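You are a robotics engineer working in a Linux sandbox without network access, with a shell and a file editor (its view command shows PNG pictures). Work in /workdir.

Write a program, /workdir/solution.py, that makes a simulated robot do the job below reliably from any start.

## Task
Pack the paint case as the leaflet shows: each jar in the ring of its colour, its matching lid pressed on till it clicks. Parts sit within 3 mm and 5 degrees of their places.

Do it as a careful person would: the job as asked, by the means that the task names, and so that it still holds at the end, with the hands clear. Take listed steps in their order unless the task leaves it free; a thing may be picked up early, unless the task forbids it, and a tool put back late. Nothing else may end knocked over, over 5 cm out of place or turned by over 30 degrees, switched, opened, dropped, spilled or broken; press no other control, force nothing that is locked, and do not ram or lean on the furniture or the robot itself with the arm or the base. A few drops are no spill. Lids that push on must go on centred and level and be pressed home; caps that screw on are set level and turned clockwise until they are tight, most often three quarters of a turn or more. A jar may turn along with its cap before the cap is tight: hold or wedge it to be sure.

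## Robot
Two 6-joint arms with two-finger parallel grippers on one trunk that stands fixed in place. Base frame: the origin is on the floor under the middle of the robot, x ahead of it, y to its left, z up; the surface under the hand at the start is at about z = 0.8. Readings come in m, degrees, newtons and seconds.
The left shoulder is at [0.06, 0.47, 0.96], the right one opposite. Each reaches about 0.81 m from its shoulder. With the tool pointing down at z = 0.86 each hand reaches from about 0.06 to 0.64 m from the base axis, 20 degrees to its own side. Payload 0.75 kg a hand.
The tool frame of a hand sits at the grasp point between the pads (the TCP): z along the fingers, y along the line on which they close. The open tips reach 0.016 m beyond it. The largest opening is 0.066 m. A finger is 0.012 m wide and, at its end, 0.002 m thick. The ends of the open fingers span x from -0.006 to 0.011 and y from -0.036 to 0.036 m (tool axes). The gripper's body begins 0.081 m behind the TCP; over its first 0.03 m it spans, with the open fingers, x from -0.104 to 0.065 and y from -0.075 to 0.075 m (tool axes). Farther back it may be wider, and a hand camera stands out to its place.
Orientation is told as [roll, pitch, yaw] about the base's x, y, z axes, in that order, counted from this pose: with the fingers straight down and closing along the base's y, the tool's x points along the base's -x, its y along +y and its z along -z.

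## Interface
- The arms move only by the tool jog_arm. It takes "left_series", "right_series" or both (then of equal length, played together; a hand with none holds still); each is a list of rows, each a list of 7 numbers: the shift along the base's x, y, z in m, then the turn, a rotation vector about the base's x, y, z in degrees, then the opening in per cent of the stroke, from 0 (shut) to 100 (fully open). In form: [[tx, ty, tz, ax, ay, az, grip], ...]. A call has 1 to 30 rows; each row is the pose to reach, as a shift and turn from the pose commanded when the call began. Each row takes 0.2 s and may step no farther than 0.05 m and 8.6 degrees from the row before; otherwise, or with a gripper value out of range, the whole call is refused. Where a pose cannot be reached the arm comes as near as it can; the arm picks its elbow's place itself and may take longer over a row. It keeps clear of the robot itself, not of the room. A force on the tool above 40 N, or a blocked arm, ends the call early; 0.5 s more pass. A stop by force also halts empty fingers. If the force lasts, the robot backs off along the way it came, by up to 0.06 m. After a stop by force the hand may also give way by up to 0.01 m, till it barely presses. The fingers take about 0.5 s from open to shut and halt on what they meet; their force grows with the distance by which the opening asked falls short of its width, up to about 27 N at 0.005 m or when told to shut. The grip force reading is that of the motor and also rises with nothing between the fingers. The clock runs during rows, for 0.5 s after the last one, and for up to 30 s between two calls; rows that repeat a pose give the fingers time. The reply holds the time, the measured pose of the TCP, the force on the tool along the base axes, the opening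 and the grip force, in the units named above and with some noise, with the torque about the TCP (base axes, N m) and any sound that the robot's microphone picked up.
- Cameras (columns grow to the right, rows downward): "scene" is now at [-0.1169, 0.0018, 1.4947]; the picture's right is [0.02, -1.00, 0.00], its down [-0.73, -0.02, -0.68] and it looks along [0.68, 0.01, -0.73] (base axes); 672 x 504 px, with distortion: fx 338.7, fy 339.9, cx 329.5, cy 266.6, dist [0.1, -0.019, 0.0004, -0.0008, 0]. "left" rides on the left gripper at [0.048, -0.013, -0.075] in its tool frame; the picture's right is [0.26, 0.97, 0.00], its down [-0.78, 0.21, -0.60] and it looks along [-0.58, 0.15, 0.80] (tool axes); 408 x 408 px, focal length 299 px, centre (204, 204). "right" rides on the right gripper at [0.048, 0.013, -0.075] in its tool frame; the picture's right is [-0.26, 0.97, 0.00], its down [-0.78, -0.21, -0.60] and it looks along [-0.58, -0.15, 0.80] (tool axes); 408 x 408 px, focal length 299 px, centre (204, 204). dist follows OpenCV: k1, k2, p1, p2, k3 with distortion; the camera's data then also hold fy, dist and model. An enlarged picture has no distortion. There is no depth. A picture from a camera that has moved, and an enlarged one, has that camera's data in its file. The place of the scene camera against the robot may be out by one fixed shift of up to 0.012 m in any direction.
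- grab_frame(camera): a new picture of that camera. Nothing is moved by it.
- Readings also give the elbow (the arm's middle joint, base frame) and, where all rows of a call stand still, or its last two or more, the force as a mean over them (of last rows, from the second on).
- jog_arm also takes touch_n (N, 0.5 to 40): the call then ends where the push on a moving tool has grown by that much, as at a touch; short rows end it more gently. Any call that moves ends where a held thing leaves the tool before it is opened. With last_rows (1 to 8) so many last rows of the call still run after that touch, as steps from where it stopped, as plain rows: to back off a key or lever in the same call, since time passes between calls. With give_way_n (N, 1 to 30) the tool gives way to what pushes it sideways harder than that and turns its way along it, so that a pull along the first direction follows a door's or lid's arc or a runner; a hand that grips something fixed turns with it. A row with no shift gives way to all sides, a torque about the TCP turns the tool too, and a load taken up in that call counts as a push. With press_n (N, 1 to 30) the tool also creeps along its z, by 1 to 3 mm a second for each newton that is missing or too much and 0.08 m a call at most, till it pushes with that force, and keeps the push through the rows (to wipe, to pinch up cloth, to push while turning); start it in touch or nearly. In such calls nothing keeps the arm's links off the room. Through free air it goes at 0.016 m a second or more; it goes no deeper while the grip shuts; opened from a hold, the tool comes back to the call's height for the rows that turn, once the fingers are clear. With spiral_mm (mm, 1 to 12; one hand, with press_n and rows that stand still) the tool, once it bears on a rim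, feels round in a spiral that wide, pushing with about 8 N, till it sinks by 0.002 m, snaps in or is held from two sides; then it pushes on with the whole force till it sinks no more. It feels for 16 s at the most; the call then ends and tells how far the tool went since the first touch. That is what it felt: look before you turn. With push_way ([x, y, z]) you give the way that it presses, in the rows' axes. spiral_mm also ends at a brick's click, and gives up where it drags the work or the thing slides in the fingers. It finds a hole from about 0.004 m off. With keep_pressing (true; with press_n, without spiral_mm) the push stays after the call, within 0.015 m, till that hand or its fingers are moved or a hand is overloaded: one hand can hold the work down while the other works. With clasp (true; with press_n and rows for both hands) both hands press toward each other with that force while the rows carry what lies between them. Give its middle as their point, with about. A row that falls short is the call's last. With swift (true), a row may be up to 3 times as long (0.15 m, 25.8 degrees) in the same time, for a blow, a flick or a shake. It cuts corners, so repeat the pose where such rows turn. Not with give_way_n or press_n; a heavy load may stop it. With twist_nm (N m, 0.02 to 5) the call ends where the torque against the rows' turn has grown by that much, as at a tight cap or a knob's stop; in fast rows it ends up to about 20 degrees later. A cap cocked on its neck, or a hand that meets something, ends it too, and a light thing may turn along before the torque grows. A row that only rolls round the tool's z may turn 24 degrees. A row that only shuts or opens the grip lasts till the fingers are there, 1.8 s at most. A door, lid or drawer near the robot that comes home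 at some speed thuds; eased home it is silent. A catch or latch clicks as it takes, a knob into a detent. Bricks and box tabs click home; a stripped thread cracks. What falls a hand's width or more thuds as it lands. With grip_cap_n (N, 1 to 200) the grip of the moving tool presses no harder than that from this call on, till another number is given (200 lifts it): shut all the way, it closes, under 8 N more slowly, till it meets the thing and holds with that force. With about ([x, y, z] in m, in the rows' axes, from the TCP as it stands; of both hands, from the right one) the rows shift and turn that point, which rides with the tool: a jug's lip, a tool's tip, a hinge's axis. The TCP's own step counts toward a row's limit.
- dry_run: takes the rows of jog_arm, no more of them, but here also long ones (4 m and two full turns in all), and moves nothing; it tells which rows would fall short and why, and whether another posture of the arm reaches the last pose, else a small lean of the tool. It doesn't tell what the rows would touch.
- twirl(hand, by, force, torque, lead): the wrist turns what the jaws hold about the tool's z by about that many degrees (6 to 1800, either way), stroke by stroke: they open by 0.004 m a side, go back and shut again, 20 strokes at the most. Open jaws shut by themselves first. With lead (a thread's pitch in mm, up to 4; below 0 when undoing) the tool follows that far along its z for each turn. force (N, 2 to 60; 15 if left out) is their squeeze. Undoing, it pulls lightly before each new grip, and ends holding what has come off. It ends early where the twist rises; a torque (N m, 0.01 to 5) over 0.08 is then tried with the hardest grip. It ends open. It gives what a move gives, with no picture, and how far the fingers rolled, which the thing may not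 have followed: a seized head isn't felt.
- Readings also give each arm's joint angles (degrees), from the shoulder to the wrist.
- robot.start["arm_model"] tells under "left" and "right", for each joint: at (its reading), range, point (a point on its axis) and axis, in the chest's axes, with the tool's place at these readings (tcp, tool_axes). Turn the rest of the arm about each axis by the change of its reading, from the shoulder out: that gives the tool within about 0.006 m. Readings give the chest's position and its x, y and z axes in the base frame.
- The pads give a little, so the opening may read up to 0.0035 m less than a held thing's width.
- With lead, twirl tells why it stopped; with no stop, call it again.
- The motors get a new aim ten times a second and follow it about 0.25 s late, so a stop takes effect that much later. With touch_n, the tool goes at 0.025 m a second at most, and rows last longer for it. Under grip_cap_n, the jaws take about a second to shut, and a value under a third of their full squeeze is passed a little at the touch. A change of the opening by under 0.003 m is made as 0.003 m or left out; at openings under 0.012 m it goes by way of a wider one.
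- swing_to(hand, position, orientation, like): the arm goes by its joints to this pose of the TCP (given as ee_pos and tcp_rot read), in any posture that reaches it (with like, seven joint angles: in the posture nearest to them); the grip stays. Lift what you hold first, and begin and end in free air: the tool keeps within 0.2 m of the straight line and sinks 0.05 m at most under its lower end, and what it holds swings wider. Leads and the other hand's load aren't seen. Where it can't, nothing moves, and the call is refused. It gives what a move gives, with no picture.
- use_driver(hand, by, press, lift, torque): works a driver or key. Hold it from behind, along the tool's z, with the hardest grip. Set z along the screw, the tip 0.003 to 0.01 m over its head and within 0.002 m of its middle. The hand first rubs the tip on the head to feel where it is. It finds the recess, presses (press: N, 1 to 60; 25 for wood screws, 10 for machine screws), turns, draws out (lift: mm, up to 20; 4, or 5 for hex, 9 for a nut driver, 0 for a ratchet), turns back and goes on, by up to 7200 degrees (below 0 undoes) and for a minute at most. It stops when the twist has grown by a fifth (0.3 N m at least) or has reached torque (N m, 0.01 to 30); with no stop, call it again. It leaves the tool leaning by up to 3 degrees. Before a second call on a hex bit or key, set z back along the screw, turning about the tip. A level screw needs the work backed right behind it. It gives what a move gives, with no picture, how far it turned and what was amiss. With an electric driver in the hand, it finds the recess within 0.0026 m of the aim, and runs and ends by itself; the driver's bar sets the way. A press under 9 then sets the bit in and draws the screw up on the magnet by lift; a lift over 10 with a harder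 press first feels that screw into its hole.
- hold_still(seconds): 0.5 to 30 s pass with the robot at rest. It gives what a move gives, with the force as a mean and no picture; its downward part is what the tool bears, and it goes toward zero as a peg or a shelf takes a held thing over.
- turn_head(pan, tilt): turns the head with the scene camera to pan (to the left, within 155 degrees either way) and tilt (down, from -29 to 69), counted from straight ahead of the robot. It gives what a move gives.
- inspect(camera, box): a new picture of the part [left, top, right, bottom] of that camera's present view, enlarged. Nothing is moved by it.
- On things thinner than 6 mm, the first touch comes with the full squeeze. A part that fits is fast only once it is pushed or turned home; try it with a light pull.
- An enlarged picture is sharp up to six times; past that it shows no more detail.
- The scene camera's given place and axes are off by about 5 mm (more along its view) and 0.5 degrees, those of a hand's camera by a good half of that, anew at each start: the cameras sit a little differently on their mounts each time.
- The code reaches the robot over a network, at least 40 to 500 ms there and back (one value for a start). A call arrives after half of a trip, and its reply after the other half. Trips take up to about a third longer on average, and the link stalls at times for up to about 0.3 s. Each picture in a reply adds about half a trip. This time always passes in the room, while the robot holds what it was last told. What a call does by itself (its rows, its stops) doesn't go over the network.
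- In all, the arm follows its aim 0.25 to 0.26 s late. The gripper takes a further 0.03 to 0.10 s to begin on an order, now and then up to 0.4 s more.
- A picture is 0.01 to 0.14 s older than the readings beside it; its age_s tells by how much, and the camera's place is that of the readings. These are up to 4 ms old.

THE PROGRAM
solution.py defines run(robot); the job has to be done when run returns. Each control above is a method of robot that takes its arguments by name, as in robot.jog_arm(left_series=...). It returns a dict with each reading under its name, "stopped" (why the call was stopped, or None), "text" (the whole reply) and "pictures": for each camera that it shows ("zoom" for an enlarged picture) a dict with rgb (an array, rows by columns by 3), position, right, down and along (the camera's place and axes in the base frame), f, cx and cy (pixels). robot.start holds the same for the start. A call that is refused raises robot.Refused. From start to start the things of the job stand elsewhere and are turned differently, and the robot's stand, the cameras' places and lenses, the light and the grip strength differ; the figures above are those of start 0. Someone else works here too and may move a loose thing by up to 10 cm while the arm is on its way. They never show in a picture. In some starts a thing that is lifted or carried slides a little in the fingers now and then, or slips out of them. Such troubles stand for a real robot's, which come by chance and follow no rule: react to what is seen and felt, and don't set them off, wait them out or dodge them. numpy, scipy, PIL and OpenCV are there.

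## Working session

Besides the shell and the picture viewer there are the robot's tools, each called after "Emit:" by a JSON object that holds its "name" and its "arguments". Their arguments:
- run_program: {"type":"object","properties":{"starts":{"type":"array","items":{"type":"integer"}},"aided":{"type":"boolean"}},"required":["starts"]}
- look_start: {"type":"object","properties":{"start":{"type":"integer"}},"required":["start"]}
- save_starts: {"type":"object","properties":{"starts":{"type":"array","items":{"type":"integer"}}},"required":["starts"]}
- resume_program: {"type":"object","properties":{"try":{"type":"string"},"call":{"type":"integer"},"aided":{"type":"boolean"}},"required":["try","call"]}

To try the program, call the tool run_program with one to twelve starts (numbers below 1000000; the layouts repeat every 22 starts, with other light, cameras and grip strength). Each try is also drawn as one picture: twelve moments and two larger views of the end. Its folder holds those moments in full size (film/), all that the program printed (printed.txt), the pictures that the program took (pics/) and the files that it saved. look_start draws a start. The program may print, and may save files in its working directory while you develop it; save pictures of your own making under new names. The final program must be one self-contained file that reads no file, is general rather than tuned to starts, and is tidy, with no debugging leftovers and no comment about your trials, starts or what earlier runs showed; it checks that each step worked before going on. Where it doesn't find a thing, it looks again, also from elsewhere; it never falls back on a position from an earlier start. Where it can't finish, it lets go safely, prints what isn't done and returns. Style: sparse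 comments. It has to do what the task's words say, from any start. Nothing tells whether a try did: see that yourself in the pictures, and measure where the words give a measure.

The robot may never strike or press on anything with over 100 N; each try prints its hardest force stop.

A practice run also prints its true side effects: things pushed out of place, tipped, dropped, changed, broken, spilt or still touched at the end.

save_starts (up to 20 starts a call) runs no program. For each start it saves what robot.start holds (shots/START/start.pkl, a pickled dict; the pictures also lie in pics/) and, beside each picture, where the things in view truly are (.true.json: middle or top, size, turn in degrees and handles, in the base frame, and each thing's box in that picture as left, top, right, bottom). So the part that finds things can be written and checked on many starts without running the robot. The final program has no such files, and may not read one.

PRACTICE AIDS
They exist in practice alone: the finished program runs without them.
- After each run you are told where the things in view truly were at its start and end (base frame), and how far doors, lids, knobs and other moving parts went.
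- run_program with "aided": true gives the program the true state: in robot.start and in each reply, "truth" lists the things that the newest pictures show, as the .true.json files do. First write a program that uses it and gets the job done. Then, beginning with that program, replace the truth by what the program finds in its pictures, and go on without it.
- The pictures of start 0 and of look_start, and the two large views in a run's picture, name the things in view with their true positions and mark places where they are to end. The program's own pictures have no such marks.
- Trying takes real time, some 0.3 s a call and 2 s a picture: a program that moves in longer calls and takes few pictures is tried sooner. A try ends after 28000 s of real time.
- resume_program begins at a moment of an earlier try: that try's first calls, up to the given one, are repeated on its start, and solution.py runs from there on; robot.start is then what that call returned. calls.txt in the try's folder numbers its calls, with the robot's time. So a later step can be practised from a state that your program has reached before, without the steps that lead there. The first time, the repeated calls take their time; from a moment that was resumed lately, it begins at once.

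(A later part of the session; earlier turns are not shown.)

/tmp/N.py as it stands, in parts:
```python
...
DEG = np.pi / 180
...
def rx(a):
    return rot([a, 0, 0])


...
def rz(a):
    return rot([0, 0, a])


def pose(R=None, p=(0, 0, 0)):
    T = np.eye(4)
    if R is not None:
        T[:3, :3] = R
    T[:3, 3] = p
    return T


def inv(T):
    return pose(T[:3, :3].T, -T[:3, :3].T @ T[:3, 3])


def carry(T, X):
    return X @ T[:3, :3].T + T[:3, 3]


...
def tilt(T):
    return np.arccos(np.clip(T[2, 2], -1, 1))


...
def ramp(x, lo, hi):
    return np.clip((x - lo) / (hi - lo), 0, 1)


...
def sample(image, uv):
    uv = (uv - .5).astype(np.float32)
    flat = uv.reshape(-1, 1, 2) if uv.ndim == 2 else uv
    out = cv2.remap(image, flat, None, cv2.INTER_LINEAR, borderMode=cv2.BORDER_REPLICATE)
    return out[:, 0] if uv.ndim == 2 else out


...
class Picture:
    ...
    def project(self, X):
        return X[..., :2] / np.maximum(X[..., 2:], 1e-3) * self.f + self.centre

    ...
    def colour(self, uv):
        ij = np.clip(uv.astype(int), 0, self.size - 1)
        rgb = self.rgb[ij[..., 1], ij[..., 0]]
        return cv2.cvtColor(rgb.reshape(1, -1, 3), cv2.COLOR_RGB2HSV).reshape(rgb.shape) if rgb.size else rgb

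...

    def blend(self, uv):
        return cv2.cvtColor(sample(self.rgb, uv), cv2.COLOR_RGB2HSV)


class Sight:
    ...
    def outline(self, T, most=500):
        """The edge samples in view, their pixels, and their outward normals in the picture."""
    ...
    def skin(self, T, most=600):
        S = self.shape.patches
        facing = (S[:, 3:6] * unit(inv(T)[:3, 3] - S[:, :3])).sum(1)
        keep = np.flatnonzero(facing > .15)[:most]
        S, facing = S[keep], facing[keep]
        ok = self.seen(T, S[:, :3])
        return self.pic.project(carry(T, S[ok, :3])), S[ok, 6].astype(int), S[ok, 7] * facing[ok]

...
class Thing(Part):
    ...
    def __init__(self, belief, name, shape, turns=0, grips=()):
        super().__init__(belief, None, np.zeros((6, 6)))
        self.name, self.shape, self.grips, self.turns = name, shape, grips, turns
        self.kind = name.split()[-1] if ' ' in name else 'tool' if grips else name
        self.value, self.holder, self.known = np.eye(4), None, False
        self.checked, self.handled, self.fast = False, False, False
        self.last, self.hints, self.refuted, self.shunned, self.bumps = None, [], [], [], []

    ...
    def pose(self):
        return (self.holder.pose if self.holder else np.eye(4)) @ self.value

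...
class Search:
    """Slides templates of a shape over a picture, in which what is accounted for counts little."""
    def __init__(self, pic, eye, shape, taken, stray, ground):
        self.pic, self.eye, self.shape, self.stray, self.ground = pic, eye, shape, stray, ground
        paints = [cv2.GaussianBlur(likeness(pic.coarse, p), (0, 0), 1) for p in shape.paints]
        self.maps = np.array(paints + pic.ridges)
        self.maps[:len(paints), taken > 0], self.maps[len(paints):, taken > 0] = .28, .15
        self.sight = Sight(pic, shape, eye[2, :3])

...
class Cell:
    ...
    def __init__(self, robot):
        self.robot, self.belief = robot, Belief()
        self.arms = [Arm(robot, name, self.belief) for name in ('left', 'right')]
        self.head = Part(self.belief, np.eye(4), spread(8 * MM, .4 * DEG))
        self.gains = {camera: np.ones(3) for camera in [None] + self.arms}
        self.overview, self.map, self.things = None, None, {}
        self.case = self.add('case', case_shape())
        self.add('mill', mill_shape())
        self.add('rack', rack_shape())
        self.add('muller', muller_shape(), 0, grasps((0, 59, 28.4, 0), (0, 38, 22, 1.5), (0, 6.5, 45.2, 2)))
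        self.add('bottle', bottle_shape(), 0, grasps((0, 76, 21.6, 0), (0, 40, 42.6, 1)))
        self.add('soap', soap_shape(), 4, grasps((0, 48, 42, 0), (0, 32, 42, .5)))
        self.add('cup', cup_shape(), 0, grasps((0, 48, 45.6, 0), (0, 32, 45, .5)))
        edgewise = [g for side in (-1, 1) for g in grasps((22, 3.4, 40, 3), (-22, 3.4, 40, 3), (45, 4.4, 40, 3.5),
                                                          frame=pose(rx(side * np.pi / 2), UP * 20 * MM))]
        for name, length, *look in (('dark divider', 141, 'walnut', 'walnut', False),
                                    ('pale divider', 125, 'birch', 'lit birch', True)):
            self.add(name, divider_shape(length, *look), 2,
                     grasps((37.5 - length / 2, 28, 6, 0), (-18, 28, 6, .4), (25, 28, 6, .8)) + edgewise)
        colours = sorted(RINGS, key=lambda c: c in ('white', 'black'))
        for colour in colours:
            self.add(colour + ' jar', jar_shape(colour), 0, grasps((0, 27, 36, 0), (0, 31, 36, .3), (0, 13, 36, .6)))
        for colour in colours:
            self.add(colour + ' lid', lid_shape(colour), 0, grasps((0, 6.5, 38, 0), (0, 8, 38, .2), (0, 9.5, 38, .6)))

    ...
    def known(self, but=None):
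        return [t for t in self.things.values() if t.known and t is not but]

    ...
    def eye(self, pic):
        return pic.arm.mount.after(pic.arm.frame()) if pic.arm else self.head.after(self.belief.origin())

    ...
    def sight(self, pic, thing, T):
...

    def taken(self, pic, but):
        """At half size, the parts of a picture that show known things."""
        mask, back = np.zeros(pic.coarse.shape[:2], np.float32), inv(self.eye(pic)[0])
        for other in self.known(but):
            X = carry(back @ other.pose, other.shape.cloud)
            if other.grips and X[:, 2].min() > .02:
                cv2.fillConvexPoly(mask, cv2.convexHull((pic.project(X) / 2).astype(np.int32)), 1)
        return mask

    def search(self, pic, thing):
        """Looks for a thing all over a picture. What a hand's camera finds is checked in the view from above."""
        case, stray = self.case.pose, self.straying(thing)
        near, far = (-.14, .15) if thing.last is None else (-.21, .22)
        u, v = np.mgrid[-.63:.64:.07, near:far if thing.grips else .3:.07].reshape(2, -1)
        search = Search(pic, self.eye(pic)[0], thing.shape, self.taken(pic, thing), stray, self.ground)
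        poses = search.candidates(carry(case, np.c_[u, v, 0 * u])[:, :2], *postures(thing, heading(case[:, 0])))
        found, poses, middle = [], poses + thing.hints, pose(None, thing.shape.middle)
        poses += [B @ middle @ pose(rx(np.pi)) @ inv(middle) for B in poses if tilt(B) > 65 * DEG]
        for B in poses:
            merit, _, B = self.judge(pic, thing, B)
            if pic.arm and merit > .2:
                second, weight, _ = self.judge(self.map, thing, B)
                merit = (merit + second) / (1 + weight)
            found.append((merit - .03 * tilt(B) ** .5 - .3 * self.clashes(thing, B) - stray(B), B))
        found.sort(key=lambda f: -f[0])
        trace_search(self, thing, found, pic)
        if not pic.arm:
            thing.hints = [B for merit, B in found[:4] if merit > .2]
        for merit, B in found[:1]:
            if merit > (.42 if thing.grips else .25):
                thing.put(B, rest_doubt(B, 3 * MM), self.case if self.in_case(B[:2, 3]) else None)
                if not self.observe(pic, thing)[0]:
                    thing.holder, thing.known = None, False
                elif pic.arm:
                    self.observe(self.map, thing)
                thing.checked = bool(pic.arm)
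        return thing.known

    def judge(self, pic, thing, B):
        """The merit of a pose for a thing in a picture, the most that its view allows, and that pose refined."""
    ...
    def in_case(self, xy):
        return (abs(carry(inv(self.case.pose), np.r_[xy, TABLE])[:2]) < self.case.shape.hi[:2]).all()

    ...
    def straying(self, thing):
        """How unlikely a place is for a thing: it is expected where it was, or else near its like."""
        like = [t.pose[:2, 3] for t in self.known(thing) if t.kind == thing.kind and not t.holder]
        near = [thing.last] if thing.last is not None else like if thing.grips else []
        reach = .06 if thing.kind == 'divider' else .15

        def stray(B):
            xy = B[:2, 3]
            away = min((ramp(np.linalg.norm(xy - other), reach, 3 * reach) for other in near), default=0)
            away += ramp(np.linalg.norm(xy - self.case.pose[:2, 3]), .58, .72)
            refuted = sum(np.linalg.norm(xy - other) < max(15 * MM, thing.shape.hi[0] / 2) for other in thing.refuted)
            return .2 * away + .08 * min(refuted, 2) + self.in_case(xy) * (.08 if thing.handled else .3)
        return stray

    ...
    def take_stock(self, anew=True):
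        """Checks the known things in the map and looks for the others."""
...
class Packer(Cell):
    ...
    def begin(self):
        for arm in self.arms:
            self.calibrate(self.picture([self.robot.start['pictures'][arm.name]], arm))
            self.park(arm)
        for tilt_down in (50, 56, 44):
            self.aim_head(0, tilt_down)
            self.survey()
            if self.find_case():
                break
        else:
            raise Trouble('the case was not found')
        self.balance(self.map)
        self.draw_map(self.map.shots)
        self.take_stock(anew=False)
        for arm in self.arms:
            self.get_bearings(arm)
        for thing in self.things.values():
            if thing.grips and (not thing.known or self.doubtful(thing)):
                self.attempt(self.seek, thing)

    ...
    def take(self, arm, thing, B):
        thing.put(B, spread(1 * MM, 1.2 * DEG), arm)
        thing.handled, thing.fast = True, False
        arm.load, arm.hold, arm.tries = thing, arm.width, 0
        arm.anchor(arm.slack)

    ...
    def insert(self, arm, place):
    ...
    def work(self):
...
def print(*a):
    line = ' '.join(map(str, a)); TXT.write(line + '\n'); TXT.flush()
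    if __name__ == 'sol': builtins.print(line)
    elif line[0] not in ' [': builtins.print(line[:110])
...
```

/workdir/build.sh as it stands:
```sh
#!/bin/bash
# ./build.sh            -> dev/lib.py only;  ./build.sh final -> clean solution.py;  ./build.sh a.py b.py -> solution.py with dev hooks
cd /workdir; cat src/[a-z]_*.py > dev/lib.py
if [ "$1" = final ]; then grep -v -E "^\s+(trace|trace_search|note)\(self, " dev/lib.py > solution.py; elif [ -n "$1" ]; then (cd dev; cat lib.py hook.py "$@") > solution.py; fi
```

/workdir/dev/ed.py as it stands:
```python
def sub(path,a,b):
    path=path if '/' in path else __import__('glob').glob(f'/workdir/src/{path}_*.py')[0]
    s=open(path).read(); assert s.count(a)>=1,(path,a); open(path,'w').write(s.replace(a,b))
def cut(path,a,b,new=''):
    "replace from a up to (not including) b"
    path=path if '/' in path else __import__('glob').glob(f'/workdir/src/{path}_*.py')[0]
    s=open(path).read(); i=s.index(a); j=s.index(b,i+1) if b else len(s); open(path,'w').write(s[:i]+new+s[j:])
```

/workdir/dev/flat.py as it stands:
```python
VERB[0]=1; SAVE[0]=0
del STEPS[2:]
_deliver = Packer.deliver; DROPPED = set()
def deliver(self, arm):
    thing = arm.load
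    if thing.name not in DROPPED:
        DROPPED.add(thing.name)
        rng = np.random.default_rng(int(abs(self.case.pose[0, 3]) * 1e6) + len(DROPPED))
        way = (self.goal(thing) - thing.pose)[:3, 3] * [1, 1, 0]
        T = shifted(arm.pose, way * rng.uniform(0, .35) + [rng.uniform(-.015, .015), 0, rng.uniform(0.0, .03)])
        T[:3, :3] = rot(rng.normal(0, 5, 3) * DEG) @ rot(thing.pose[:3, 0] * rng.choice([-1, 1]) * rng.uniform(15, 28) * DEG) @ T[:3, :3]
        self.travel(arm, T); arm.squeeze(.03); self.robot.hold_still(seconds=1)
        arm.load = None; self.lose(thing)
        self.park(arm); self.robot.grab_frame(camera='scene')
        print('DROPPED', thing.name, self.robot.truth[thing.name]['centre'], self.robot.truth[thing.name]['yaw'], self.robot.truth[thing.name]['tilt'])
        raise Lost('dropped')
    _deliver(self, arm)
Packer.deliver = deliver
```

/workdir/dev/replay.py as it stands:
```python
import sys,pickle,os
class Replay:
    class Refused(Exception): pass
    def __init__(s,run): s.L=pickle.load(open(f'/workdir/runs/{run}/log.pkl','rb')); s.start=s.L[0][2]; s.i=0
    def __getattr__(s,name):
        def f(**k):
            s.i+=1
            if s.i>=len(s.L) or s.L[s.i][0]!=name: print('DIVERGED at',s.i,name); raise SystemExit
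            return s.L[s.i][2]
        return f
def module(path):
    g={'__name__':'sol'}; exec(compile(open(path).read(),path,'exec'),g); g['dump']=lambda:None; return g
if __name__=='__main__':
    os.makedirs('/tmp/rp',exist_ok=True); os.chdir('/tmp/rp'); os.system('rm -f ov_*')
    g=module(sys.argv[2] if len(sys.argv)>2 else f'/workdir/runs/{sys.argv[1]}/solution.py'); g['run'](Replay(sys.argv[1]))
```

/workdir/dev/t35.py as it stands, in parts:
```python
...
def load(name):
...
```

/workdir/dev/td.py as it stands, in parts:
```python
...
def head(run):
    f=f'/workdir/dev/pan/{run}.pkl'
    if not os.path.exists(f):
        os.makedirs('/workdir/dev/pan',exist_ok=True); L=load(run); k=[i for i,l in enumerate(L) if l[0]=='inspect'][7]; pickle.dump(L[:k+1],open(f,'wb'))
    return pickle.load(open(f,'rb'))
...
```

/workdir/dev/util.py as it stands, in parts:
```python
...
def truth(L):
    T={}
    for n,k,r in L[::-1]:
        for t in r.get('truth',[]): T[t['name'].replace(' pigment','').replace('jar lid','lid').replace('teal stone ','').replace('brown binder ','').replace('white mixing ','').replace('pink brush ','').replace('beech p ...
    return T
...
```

```bash
cd /workdir; python3 - <<'E'
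import pickle,cv2,numpy as np,sys
sys.path.insert(0,'dev')
from replay import module
import os; os.makedirs('/tmp/rp',exist_ok=True); os.chdir('/tmp/rp'); g=module('/tmp/N.py')
rows=[]
for s,n,h,xyz in ((2003,44,53,(.488,-.224,.826)),(2002,46,55,(.52,-.242,.82)),(2006,41,50,(.542,-.308,.819)),(2009,50,59,(.396,-.18,.823))):
    L=pickle.load(open(f'/workdir/runs/037_start{s}/log.pkl','rb'))
    shots=[L[i][2]['pictures']['zoom'] for i in range(n,n+8)]
    pic=g['Picture'](shots,np.ones(3)); eye=g['camera_pose'](shots[0])
    uv=pic.project(g['carry'](g['inv'](eye),np.array(xyz))).astype(int)
    im=(np.clip(pic.rgb,0,1)*255).astype('u1')[...,::-1]
    im=cv2.getRectSubPix(im.copy(),(500,400),(int(uv[0]),int(uv[1])))
    hp=cv2.resize(L[h][2]['pictures']['right']['rgb'][...,::-1],(400,400))
    rows.append(np.hstack([im,hp]))
cv2.imwrite('/tmp/m.jpg',np.vstack([np.hstack(rows[:2]),np.hstack(rows[2:])]),[1,92])
E
```

```text
(no output)
```

View /tmp/m.jpg

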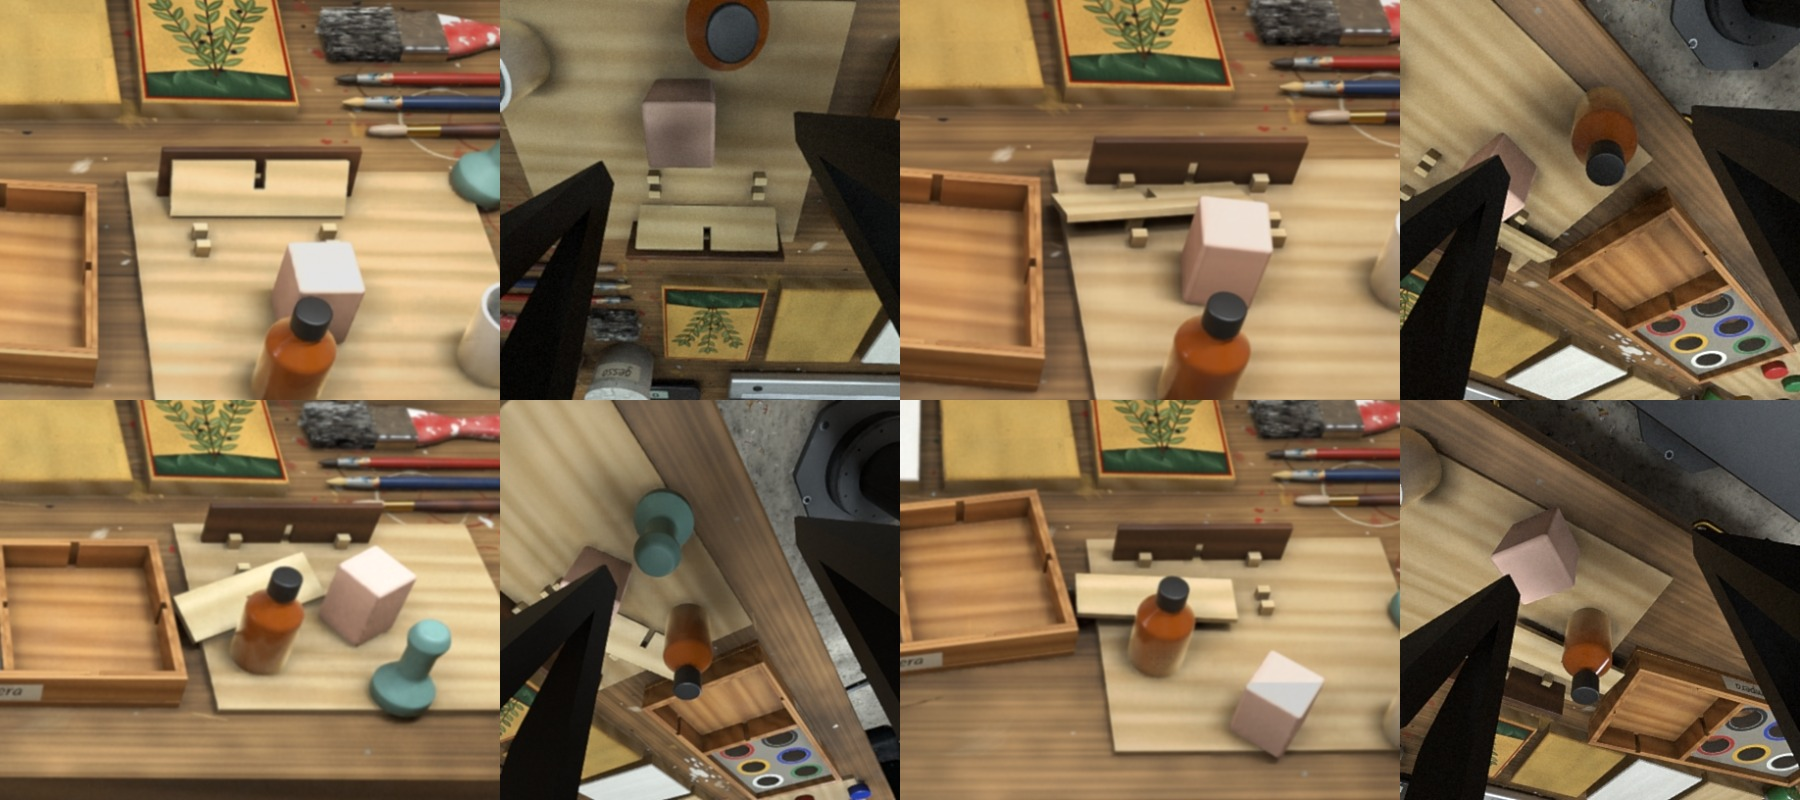

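```bash
cd /workdir; cat dev/slips.py; grep -l "left the tool" runs/*/printed.txt runs/*/log.txt 2>/dev/null | cut -d/ -f2 | sort -u | wc -l; for r in $(grep -l "left the tool" runs/*/log.txt | cut -d/ -f2 | grep -v ^037); do echo "$r: $(grep -B3 -A2 'left the tool' runs/$r/log.txt | grep -E 'deliver|left the tool|search|grasp|ready' | cut -c1-75 | tr '\n' '|' | sed 's/  */ /g; s/stopped: stopped in//; s/the commanded.*|  *search/search/')"; done | cut -c1-330
```

```text
import pickle,sys,glob,re
for run in sys.argv[1:]:
    txt=open(f'{run}/log.txt').read()
    if 'left the tool' not in txt: continue
    L=pickle.load(open(f'{run}/log.pkl','rb'))
    fetch=[(int(a),b) for a,b in re.findall(r'\[(\d+)\] fetch (.*?) (?:left|right)',txt)]
    grasp=[int(a) for a in re.findall(r'\[(\d+)\] grasp',txt)]
    for i,(n,k,r) in enumerate(L):
        if r.get('stopped') and 'left the tool' in r['stopped']:
            name=[b for a,b in fetch if a<i][-1]; g=[a for a in grasp if a<i][-1]; h=list(k)[0].split('_')[0]
            def tr(j):
                for t in L[j][2].get('truth',[]):
                    if all(w in t['name'].replace('jar lid','lid') for w in name.split()): return t['centre'],t['tilt']
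            print(run[8:],i,name,'call',i-g,r['stopped'][11:17],'of',len(list(k.values())[0]),'dz',round(r[h+'_ee_pos'][2]-L[g][2][h+'_ee_pos'][2],3),'before',tr(g),'last held',tr(i-1),'after',tr(min(i+10,len(L)-1)))
24
019_start1:  [564] grasp green jar [ 0.12 1.08 -0.02 0.07 -0.04 -0.29] lean 0 z 0.80|the left arm was  row 10 (left hand): the held thing lef| search green jar [(0.63, 17, (530, 277)), (0.61, 17, (528, 277)), (0.39, |
021_start4:  [492] grasp white jar [-1.23 0.86 -1.89 0.24 0.17 -0.51] lean 24 z 0.8| [495] deliver white jar cost 0.7 stop 0 w 34.7 |the left arm was  row 4 (left hand): the held thing left| search s white jar [(0.62, 1, (543, 328)), (0.61, 1, (545, 329)), (0.61, | search l white jar [(0.6, 0, (544, 328)), (0.6, 0, (544, 328)), 
022_start3:  [339] grasp yellow jar [-0.27 -0.25 0.16 0.01 0.1 0.03] lean 50 z 0.| [342] deliver yellow jar cost 0.9 stop 0 w 34.3 |the left arm was  row 6 (left hand): the held thing left| search s yellow jar [(0.72, 89, (536, 434)), (0.71, 89, (533, 433)), (0.7| search l yellow jar [(0.7, 94, (537, 433)), (0.7, 94, (537, 433))
022_start4:  [344] grasp black jar [ 0.4 0.03 0.88 0.11 -0.25 0.06] lean 32 z 0.8| [347] deliver black jar cost 1.6 stop 0 w 34.7 |the left arm was  row 4 (left hand): the held thing left| search s black jar [(0.62, 88, (668, 304)), (0.39, 64, (665, 304)), (0.37| search l black jar [(0.5, 80, (670, 308)), (0.49, 79, (669, 308)),
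023_start12:  [437] grasp black jar [-0.48 0.12 -0.49 0.01 0.13 -0.01] lean 16 z 0.8|the left arm was  row 10 (left hand): the held thing lef| search s green jar [(0.67, 0, (438, 238)), (0.64, 4, (432, 238)), (0.46, | [508] grasp green jar [-0.4 0.33 -0.19 0.01 0.01 -0.08] lean 0 z 0.80| [511] deliver green jar cost 0.0 stop 0 w
023_start17:  [36] grasp pale divider [-0.53 -0.59 -0.35 -0.03 -0.07 -0.09] lean 0 z 0.| [39] deliver pale divider cost 0.1 stop 0 w 6.1 |the right arm was  row 5 (right hand): the held thing le| search s pale divider [(0.68, 5, (410, -275)), (0.39, 2, (390, -136)), (0| search r pale divider [(0.56, 6, (411, -274)), (0.55, 10, (
024_start12:  [150] grasp bottle [-1.25 0.29 -0.53 -0.21 0.4 0.24] lean 0 z 0.8100|the right arm was  row 6 (right hand): the held thing le| search s bottle [(0.52, 1, (461, -153)), (0.51, 1, (464, -154)), (0.39, 1| search r bottle [(0.49, 1, (461, -153)), (0.49, 1, (461, -153)), (0.49, 1| [266] grasp red jar [ 0.63 -0.82 0.41 0
024_start14:  [98] grasp muller [-1.08 0.74 0.02 -0.06 -0.09 -0.12] lean 0 z 0.8080| [101] deliver muller cost 0.0 stop 0 w 26.7 |the right arm was  row 5 (right hand): the held thing le| search s muller [(0.73, 0, (472, -576)), (0.72, 0, (476, -580)), (0.54, 7| search r muller [(0.7, 1, (473, -573)), (0.7, 1, (473, -573)), (0.7
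024_start5:  [169] grasp cup [-0.64 0.75 0.11 -0.1 -0.05 0.13] lean 16 z 0.8084|the right arm was  row 10 (right hand): the held thing l| search s cup [(0.34, 60, (320, -318)), (0.31, 102, (359, -190)), (0.3, 10| search s cup [(0.34, 60, (320, -318)), (0.34, 60, (320, -318)), (0.32, 10|
025_start21:  [274] grasp pale divider [-5.43 6.29 1.81 0.37 -0.22 0.87] lean 45 z |the right arm was  row 6 (right hand): the held thing le| search s pale divider [(0.59, 2, (604, -15)), (0.57, 2, (613, -15)), (0.5|
026_start308:  [292] grasp red jar [ 0.13 0.53 -0.55 0.02 0.26 0.2 ] lean 24 z 0.810|the left arm was  row 10 (left hand): the held thing lef| search s red jar [(0.73, 0, (538, 462)), (0.73, 0, (536, 461)), (0.48, 11| search l red jar [(0.72, 1, (534, 458)), (0.72, 1, (534, 458)), (0.72, 1,|
026_start310:  [431] grasp black jar [-0.41 -0.08 0.45 0.03 -0.04 0.14] lean 8 z 0.80| [434] deliver black jar cost 0.1 stop 0 w 35.0 |the left arm was  row 6 (left hand): the held thing left| search s black jar [(0.65, 89, (440, 305)), (0.65, 89, (439, 305)), (0.64| search l black jar [(0.53, 94, (439, 297)), (0.53, 94, (439, 2
026_start315:  [97] grasp muller [-0.02 0.43 0.61 -0.23 0.02 0.07] lean 14 z 0.8070|the right arm was  row 9 (right hand): the held thing le| search s muller [(0.75, 99, (460, -415)), (0.74, 99, (459, -415)), (0.57,| search r muller [(0.68, 102, (462, -416)), (0.67, 102, (461, -416)), (0.6| [180] grasp cup [ 0.64 0.16 -0.01 -0.2
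027_start319:  [236] grasp cup [ 0.14 0.5 0.42 -0.1 -0.1 0.05] lean 42 z 0.8304| [239] deliver cup cost 1.3 stop 0 w 44.0 |the right arm was  row 5 (right hand): the held thing le| search s cup [(0.55, 1, (509, -348)), (0.54, 0, (506, -347)), (0.32, 96, | search r cup [(0.54, 1, (502, -344)), (0.53, 1, (502, -344)), (0.53, 1, (|
027_start325:  [252] grasp red jar [-1.72 -0.48 0.3 -0.42 -0.07 0.01] lean 8 z 0.8084| [255] deliver red jar cost 0.0 stop 0 w 34.6 |the left arm was  row 16 (left hand): the held thing lef| search s red jar [(0.64, 89, (529, 317)), (0.55, 91, (532, 320)), (0.51, | search l red jar [(0.7, 90, (528, 318)), (0.7, 90, (528, 318)), 
032_start441:  [393] grasp blue jar [ 0.31 0.37 0.04 0.03 -0.19 0.1 ] lean 0 z 0.807|the left arm was  row 10 (left hand): the held thing lef| search s blue jar [(0.71, 0, (418, 507)), (0.69, 1, (424, 512)), (0.57, 6| search l blue jar [(0.66, 1, (418, 508)), (0.66, 1, (417, 508)), (0.66, 1|
033_start563:  [103] grasp muller [-0.81 0.27 -0.95 0.03 0.2 0.01] lean 6 z 0.8066| [106] deliver muller cost 0.3 stop 0 w 26.8 |the right arm was  row 13 (right hand): the held thing l| search s muller [(0.72, 100, (606, -389)), (0.7, 100, (601, -387)), (0.7,| search r muller [(0.67, 99, (608, -393)), (0.67, 99, (608, -394)), (
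034_start551:  [404] grasp red jar [-0.07 0.06 0.02 0.05 -0.1 0.04] lean 8 z 0.8073|the left arm was  row 8 (left hand): the held thing left| search s red jar [(0.73, 1, (522, 518)), (0.73, 1, (519, 515)), (0.51, 10| search l red jar [(0.71, 1, (516, 525)), (0.71, 1, (516, 525)), (0.67, 16|
034_start556:  [372] grasp white jar [-0.02 0.35 0.22 -0.05 0.03 0.14] lean 0 z 0.80| [375] deliver white jar cost 0.0 stop 0 w 35.3 |the left arm was  row 1 (left hand): the held thing left| search s white jar [(0.71, 90, (373, 401)), (0.62, 86, (378, 403)), (0.58| search l white jar [(0.68, 88, (371, 398)), (0.68, 87, (372, 39
034_start558:  [56] grasp dark divider [ 0.02 -0.34 -0.35 0.04 -0.22 0.06] lean 0 z 0.|the right arm was  row 9 (right hand): the held thing le| search s dark divider [(0.88, 1, (441, -274)), (0.88, 0, (439, -273)), (0| search r dark divider [(0.82, 1, (436, -271)), (0.82, 1, (436, -271)), (0|
036_start2003:  [62] grasp dark divider [ 1. 1.18 -0.51 0.12 -0.3 0.32] lean 0 z 0.| [65] deliver dark divider cost 0.0 stop 0 w 4.8 |the right arm was  row 7 (right hand): the held thing le| search s dark divider [(0.33, 1, (530, -226)), (0.33, 1, (528, -225)), (0| search s dark divider [(0.33, 1, (530, -226)), (0.33, 1, (528, 
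```

```bash
cd /workdir; cat > dev/t47.py <<'E'
import pickle,cv2,numpy as np,sys,os
sys.path.insert(0,'/workdir/dev')
from replay import module
os.makedirs('/tmp/rp',exist_ok=True); os.chdir('/tmp/rp'); g=module('/tmp/N.py')
rows=[]
for run,n in (('037_start2003',44),('037_start2002',46),('037_start2006',41),('037_start2009',50),('034_start556',None)):
    L=pickle.load(open(f'/workdir/runs/{run}/log.pkl','rb'))
    surveys=[i for i in range(1,len(L)-8) if all(L[i+k][0]=='inspect' for k in range(8)) and L[i-1][0]!='inspect']
    print(surveys); n=n or [s for s in surveys if s>375][0]
    A,B=(g['Picture']([L[i][2]['pictures']['zoom'] for i in range(k,k+8)],np.ones(3)) for k in (surveys[0],n))
    k=B.f/A.f; M=np.c_[np.eye(2)*k,(B.centre-k*A.centre)/2]
    old=cv2.warpAffine(cv2.resize(A.rgb,None,fx=.5,fy=.5,interpolation=cv2.INTER_AREA),M,B.coarse.shape[1::-1],borderMode=cv2.BORDER_REPLICATE)
    new=cv2.resize(B.rgb,B.coarse.shape[1::-1],interpolation=cv2.INTER_AREA)
    r=np.log((new+.05)/(old+.05)); r-=cv2.blur(np.clip(r-np.median(r),-.1,.1),(81,81))+np.median(r)
    d=abs(cv2.GaussianBlur(r,(0,0),.7)).max(2); print(run,k,M[:,2],np.percentile(d,[50,90,99]))
    rows.append(cv2.resize((np.clip(d/.12,0,1)*255).astype('u1'),(1260,420))[60:400])
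cv2.imwrite('/tmp/m.jpg',np.vstack(rows),[1,90])
E
python3 dev/t47.py
```

```text
[5, 44, 78, 93, 124, 140, 163, 177, 212, 233, 255, 273, 289, 305, 327, 350, 384, 398, 412, 429, 457]
037_start2003 1.000320435792678 [-0.    4.25] [0.02 0.08 1.18]
[5, 46, 64, 82, 98, 119, 135, 153, 174, 196, 215, 237, 253, 269, 362, 378, 392, 406, 421, 458, 474]
037_start2002 0.999357945425361 [0.   1.02] [0.01 0.07 0.61]
[5, 41, 112, 126, 147, 168, 189, 209, 226, 240, 261, 282, 297, 311, 327, 341, 355, 370, 385, 399, 413, 427, 441, 455, 471, 486, 500, 515, 529]
037_start2006 1.0 [-0.22  1.81] [0.02 0.08 1.05]
[5, 50, 64, 82, 104, 120, 148, 162, 176, 196, 234, 272, 286, 307, 326, 338, 349, 365, 386, 400, 422, 440, 470]
037_start2009 1.0010272693313411 [-0.2 -1.6] [0.02 0.1  0.98]
[5, 379, 390, 580]
034_start556 0.9996901832344871 [0.1  2.13] [0.02 0.21 1.23]
```

View /tmp/m.jpg

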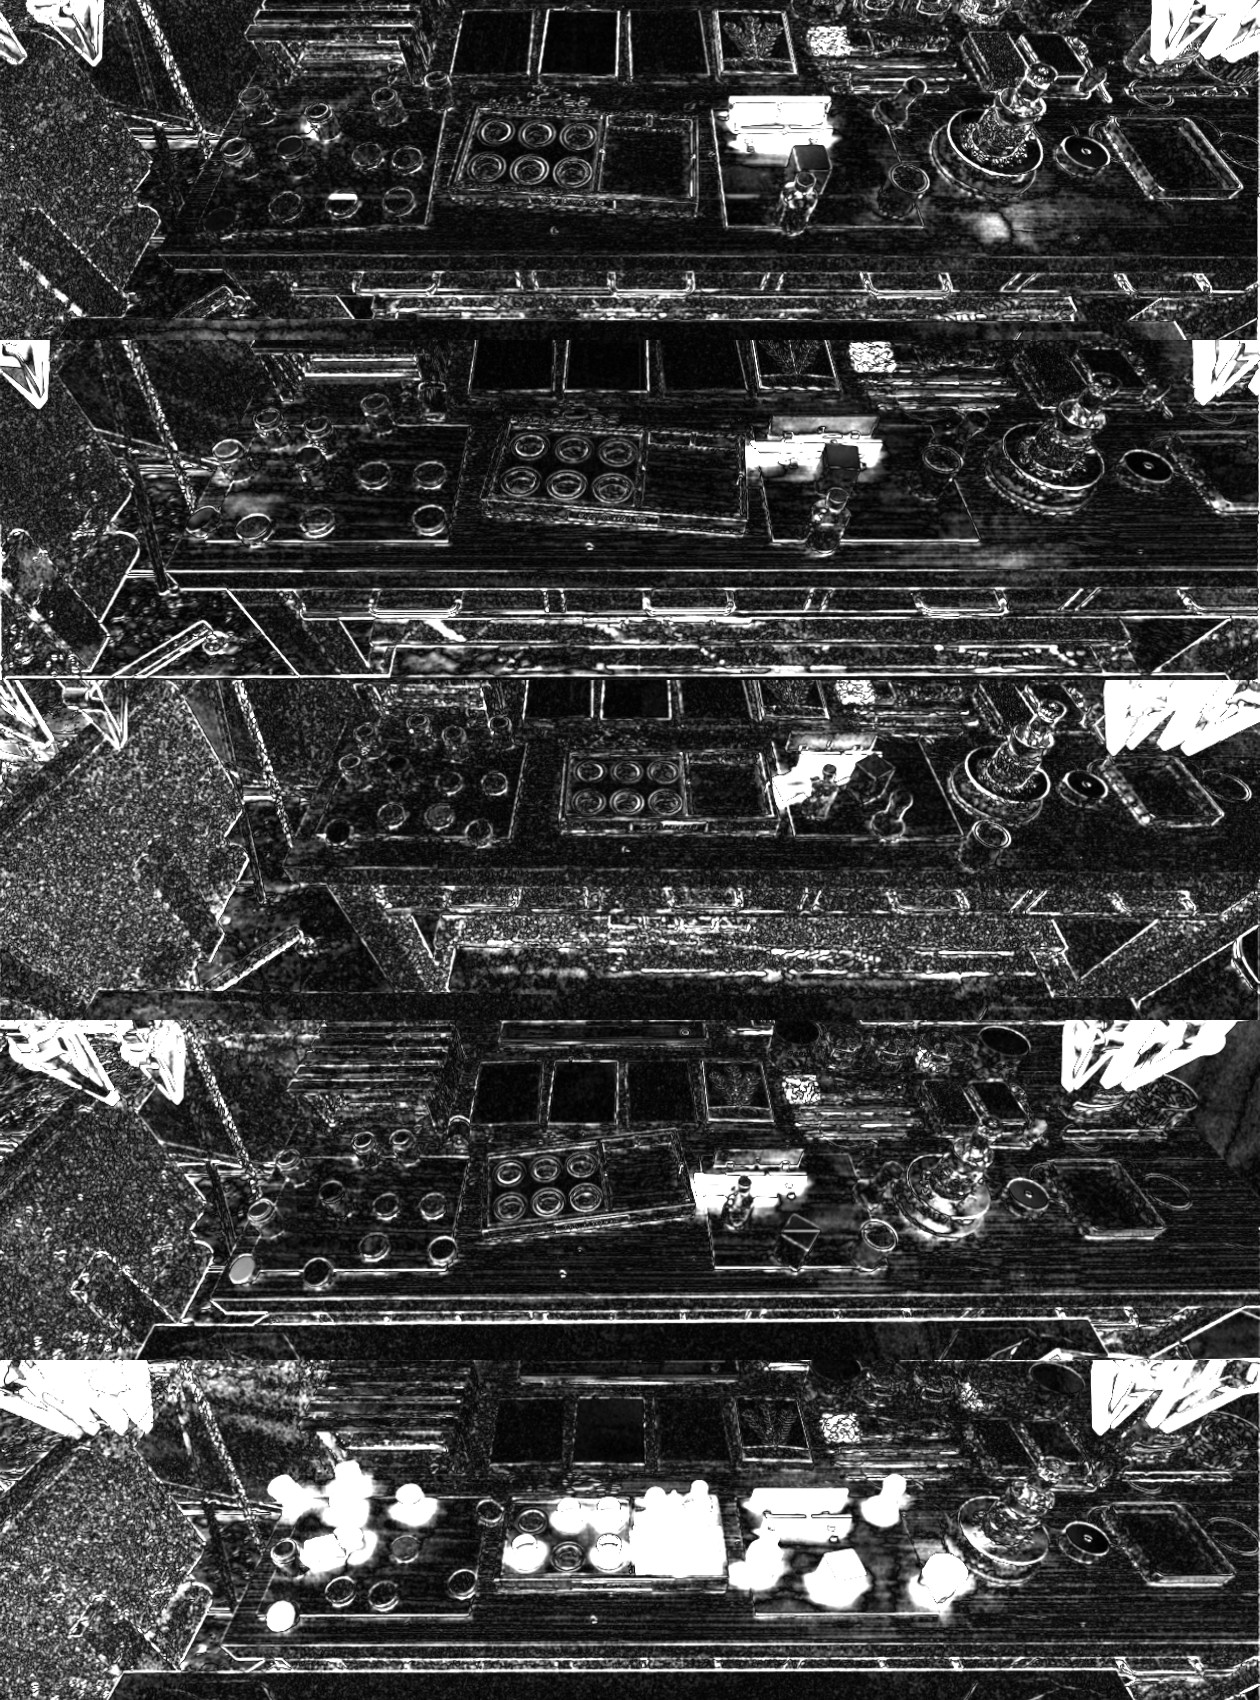

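```bash
cd /workdir; cat > dev/t48.py <<'E'
import pickle,cv2,numpy as np,sys,os
sys.path.insert(0,'/workdir/dev')
from replay import module,Replay
class Stop(BaseException): pass
def first_search(run,src='/tmp/N.py',name='pale divider',skip=0):
    os.makedirs('/tmp/rp',exist_ok=True); os.chdir('/tmp/rp')
    g=module(src); pr=g['print']; g['print']=lambda *a:None
    R=g['Logged'](Replay(run)); P=g['Packer'](R); se=P.search; box=[]
    def search(pic,thing):
        if thing.handled and thing.name==name:
            box.append(pic)
            if len(box)>skip: raise Stop
        return se(pic,thing)
    P.search=search
    try: P.work()
    except Stop: pass
    del P.search; g['print']=pr
    return g,P,box[-1]
def overlay(g,P,pic,thing,Bs,size=(520,400)):
    ims=[]
    for B in Bs:
        T=g['inv'](P.eye(pic)[0])@B; s=P.sight(pic,thing,T); c=pic.project(g['carry'](T,thing.shape.middle)); k=2
        im=cv2.resize(cv2.getRectSubPix((np.clip(pic.rgb,0,1)**.8*255).astype('u1')[...,::-1].copy(),(size[0]//k,size[1]//k),(int(c[0])-.5,int(c[1])-.5)),size,interpolation=cv2.INTER_CUBIC)
        for u in s.outline(T,1500)[1]: cv2.circle(im,tuple((((u-c.astype(int))*k+np.array(size)/2-.5)*16).astype(int)),11,(255,0,255),-1,cv2.LINE_AA,4)
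        ims.append(im)
    return ims
if __name__=='__main__':
    run=sys.argv[1]; g,P,pic=first_search(run); globals().update({k:g[k] for k in 'pose rz rx DEG tilt carry'.split()})
    t=P.robot.truth['pale divider']; thing=P.things['pale divider']; print(t); res=[]
    for s in (1,-1):
        R=rz(t['yaw']*DEG)@rx(s*t['tilt']*DEG); B=pose(R,np.array(t['centre'])-R@thing.shape.middle)
        m,w,B2=P.judge(pic,thing,B); print(s,round(m,2),round(w,2),round(tilt(B2)/DEG),carry(B2,thing.shape.middle)); res.append((m,B2))
    cv2.imwrite(f'/tmp/o_{run}.jpg',overlay(g,P,pic,thing,[max(res,key=lambda r:r[0])[1]])[0])
E
cd dev; (for s in 2003 2002; do python3 t48.py 037_start$s; done > /tmp/a.txt &  for s in 2006 2009; do python3 t48.py 037_start$s; done > /tmp/b.txt; wait); cat /tmp/a.txt /tmp/b.txt | cut -c1-400; python3 -c "
import cv2,numpy as np
cv2.imwrite('/tmp/m.jpg',np.hstack([cv2.imread(f'/tmp/o_037_start{s}.jpg') for s in (2003,2002,2006,2009)]))"
```

```text
{'name': 'pale divider', 'centre': [0.488, -0.224, 0.826], 'size': [0.125, 0.006, 0.04], 'yaw': -90.0, 'tilt': 34, 'foot_top_z': [0.808, 0.844], 'call': 51}
1 0.46 1.0 43 [ 0.49 -0.22  0.83]
-1 0.69 0.94 40 [ 0.49 -0.23  0.83]
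{'name': 'pale divider', 'centre': [0.52, -0.242, 0.82], 'size': [0.125, 0.006, 0.04], 'yaw': -85.0, 'tilt': 116, 'foot_top_z': [0.808, 0.831], 'call': 53}
1 0.25 0.93 129 [ 0.53 -0.24  0.83]
-1 0.65 0.94 115 [ 0.52 -0.24  0.82]
{'name': 'pale divider', 'centre': [0.542, -0.308, 0.819], 'size': [0.125, 0.006, 0.04], 'yaw': -65.0, 'tilt': 113, 'foot_top_z': [0.808, 0.829], 'call': 48}
1 0.37 0.87 114 [ 0.54 -0.31  0.82]
-1 0.22 0.85 107 [ 0.54 -0.31  0.81]
{'name': 'pale divider', 'centre': [0.396, -0.18, 0.823], 'size': [0.125, 0.006, 0.04], 'yaw': -93.0, 'tilt': 90, 'foot_top_z': [0.82, 0.826], 'call': 57}
1 0.57 0.88 90 [ 0.4  -0.18  0.83]
-1 0.57 0.91 90 [ 0.4  -0.18  0.83]
```

View /tmp/m.jpg

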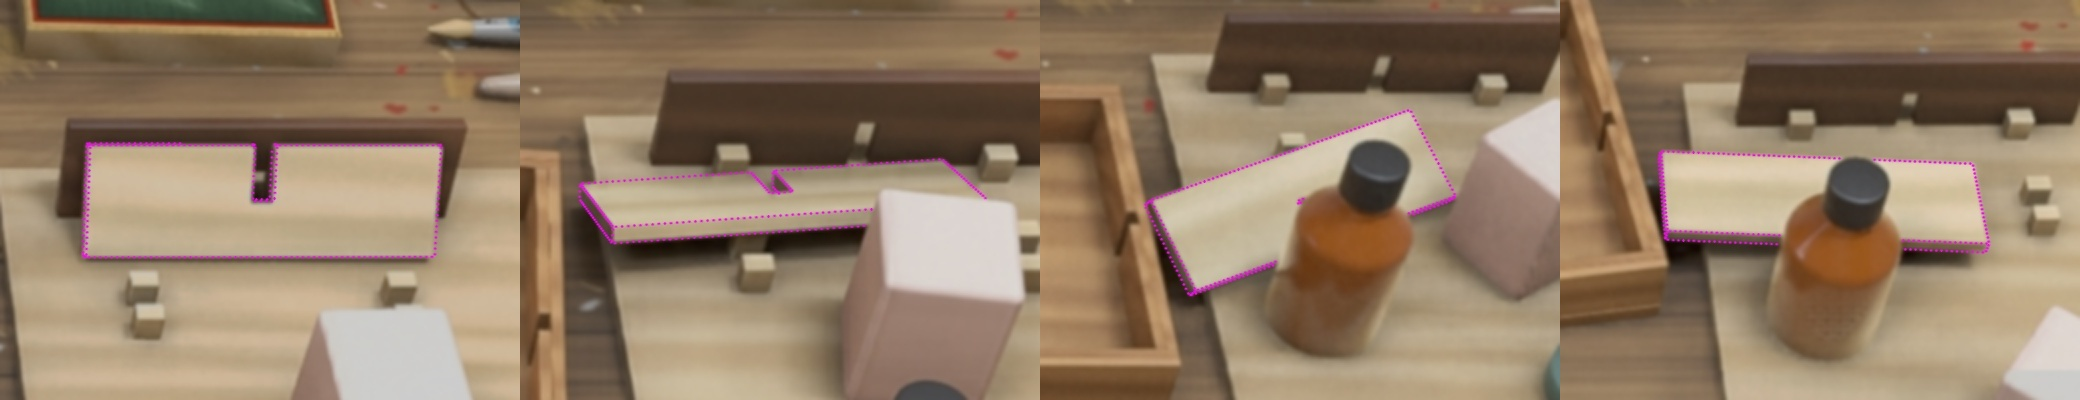

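```bash
cd /workdir; cat > /tmp/e4.py <<'E'
import sys
sys.path.insert(0,'/workdir/dev')
from ed import sub
sub('d','''    def blend(self, uv):
''','''    def thumbnail(self):
        return np.log(self.rgb[::2, ::2] + .05), self.f, self.centre

    def unchanged(self, earlier, f, centre):
        """At half size, where the picture agrees with the thumbnail of an earlier one from the same place."""
        now, k = self.thumbnail()[0], self.f / f
        M = np.c_[np.eye(2) * k, (self.centre - k * centre) / 2]
        earlier = cv2.warpAffine(earlier, M, now.shape[1::-1], borderMode=cv2.BORDER_REPLICATE)
        now -= np.median(now - earlier)
        now -= cv2.blur(np.clip(now - earlier, -.1, .1), (81, 81))
        beyond = np.maximum(now - cv2.dilate(earlier, None), cv2.erode(earlier, None) - now).max(2)
        return cv2.dilate(cv2.GaussianBlur(beyond.clip(0, .1), (0, 0), 1.5), None, iterations=4) < .035

    def blend(self, uv):
''')
sub('e',"self.checked, self.handled, self.fast = False, False, False","self.checked, self.fast, self.home = False, False, None")
sub('j',"        thing.handled, thing.fast = True, False\n","        thing.fast, thing.home = False, B if thing.home is None else thing.home\n")
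sub('i',"self.overview, self.map, self.things = None, None, {}","self.overview, self.map, self.outset, self.things = None, None, None, {}")
sub('j',"        self.take_stock(anew=False)\n","        self.outset = self.map.thumbnail()\n        self.take_stock(anew=False)\n")
sub('i','''    def taken(self, pic, but):
        """At half size, the parts of a picture that show known things."""
        mask, back = np.zeros(pic.coarse.shape[:2], np.float32), inv(self.eye(pic)[0])
        for other in self.known(but):
            X = carry(back @ other.pose, other.shape.cloud)
            if other.grips and X[:, 2].min() > .02:
                cv2.fillConvexPoly(mask, cv2.convexHull((pic.project(X) / 2).astype(np.int32)), 1)
        return mask
''','''    def taken(self, pic, but, *more):
        """At half size, the parts of a picture that show known things, and more shapes at their poses."""
        mask, back = np.zeros(pic.coarse.shape[:2], np.uint8), inv(self.eye(pic)[0])
        for shape, B in [(t.shape, t.pose) for t in self.known(but) if t.grips] + list(more):
            X = carry(back @ B, shape.cloud)
            if X[:, 2].min() > .02:
                cv2.fillConvexPoly(mask, cv2.convexHull((pic.project(X) / 2).astype(np.int32)), 1)
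        return mask > 0

    def barren(self, thing):
        """At half size, the parts of the map where a thing that has been moved cannot be: nothing has changed there."""
        if thing.home is None:
            return np.zeros(self.map.coarse.shape[:2], bool)
        return self.map.unchanged(*self.outset) & ~self.taken(self.map, thing, (thing.shape, thing.home))
''')
sub('i','''        search = Search(pic, self.eye(pic)[0], thing.shape, self.taken(pic, thing), stray, self.ground)
''','''        taken = self.taken(pic, thing) | (False if pic.arm else self.barren(thing))
        search = Search(pic, self.eye(pic)[0], thing.shape, taken, stray, self.ground)
''')
sub('g',"self.maps[:len(paints), taken > 0], self.maps[len(paints):, taken > 0] = .28, .15","self.maps[:len(paints), taken], self.maps[len(paints):, taken] = .28, .15")
sub('i','''        reach = .06 if thing.kind == 'divider' else .15
''','''        reach = .06 if thing.kind == 'divider' else .15
        barren, back = self.barren(thing).astype(np.float32), inv(self.head.value)
''')
sub('i','''            return .2 * away + .08 * min(refuted, 2) + self.in_case(xy) * (.08 if thing.handled else .3)
''','''            away += ramp(sample(barren, self.map.project(carry(back @ B, thing.shape.cloud[::8])) / 2).mean(), .3, .8)
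            return .2 * away + .08 * min(refuted, 2) + self.in_case(xy) * (.3 if thing.home is None else .08)
''')
E
cp -r src /tmp/src_037; python3 /tmp/e4.py; sed -i 's/if thing.handled and thing.name==name/if thing.home is not None and thing.name==name/' dev/t48.py; ./build.sh flat.py; cp solution.py /tmp/N.py; grep -n handled src/*
cat > dev/t49.py <<'E'
import sys,time; from t48 import *
run=sys.argv[1]; name=sys.argv[2] if len(sys.argv)>2 else 'pale divider'
g,P,pic=first_search(run,name=name); globals().update({k:g[k] for k in 'pose rz rx DEG tilt carry inv'.split()}); np.set_printoptions(precision=3,suppress=True)
t=P.robot.truth[name]; thing=P.things[name]; print(run,t['centre'],t['yaw'],t['tilt'])
t0=time.time(); P.search(pic,thing); print('t',round(time.time()-t0),thing.known,carry(thing.pose,thing.shape.middle),tilt(thing.pose)/DEG)
ims=overlay(g,P,pic,thing,(thing.hints+[thing.pose]*3)[:2])
T=inv(P.eye(pic)[0])@thing.hints[0]; s=P.sight(pic,thing,T); print(np.percentile(pic.colour(s.skin(T)[0]),[10,50,90],axis=0).T.ravel())
b=cv2.resize((~P.barren(thing)*255).astype('u1'),(900,400)); 
cv2.imwrite(f'/tmp/o_{run}.jpg',np.hstack(ims+[np.dstack([b]*3)]))
E
cd dev; (for s in 2003 2002; do python3 t49.py 037_start$s; done > /tmp/a.txt &  for s in 2006 2009; do python3 t49.py 037_start$s; done > /tmp/b.txt; wait); cat /tmp/a.txt /tmp/b.txt | cut -c1-400; python3 -c "
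import cv2,numpy as np
cv2.imwrite('/tmp/m.jpg',np.vstack([cv2.imread(f'/tmp/o_037_start{s}.jpg') for s in (2003,2002,2006,2009)]))"
```

```text
037_start2003 [0.488, -0.224, 0.826] -90.0 34
  search s pale divider [(0.66, 39, (478, -227)), (0.65, 72, (469, -227)), (0.65, 71, (478, -229))]
t 16 True [ 0.49  -0.227  0.828] 39.33965583505746
[34.236 36.619 38.531  0.282  0.32   0.343  0.663  0.713  0.77 ]
037_start2002 [0.52, -0.242, 0.82] -85.0 116
  search s pale divider [(0.49, 54, (543, -228)), (0.48, 25, (523, -236)), (0.48, 25, (523, -236))]
t 10 True [ 0.527 -0.234  0.818] 53.63842688546506
[35.744 39.257 42.014  0.252  0.264  0.412  0.368  0.669  0.733]
037_start2006 [0.542, -0.308, 0.819] -65.0 113
  search s pale divider [(0.44, 48, (615, -339)), (0.3, 124, (621, -308)), (0.29, 92, (582, -311))]
t 13 True [ 0.601 -0.337  0.819] 47.555514354113136
[35.479 37.099 38.183  0.275  0.29   0.369  0.368  0.569  0.664]
037_start2009 [0.396, -0.18, 0.823] -93.0 90
  search s pale divider [(0.39, 42, (393, -197)), (0.28, 96, (384, -204)), (0.26, 93, (353, -202))]
t 15 False [-0.022  0.     0.017] 179.7871360125521
[31.361 34.215 37.185  0.372  0.417  0.525  0.119  0.166  0.66 ]
```

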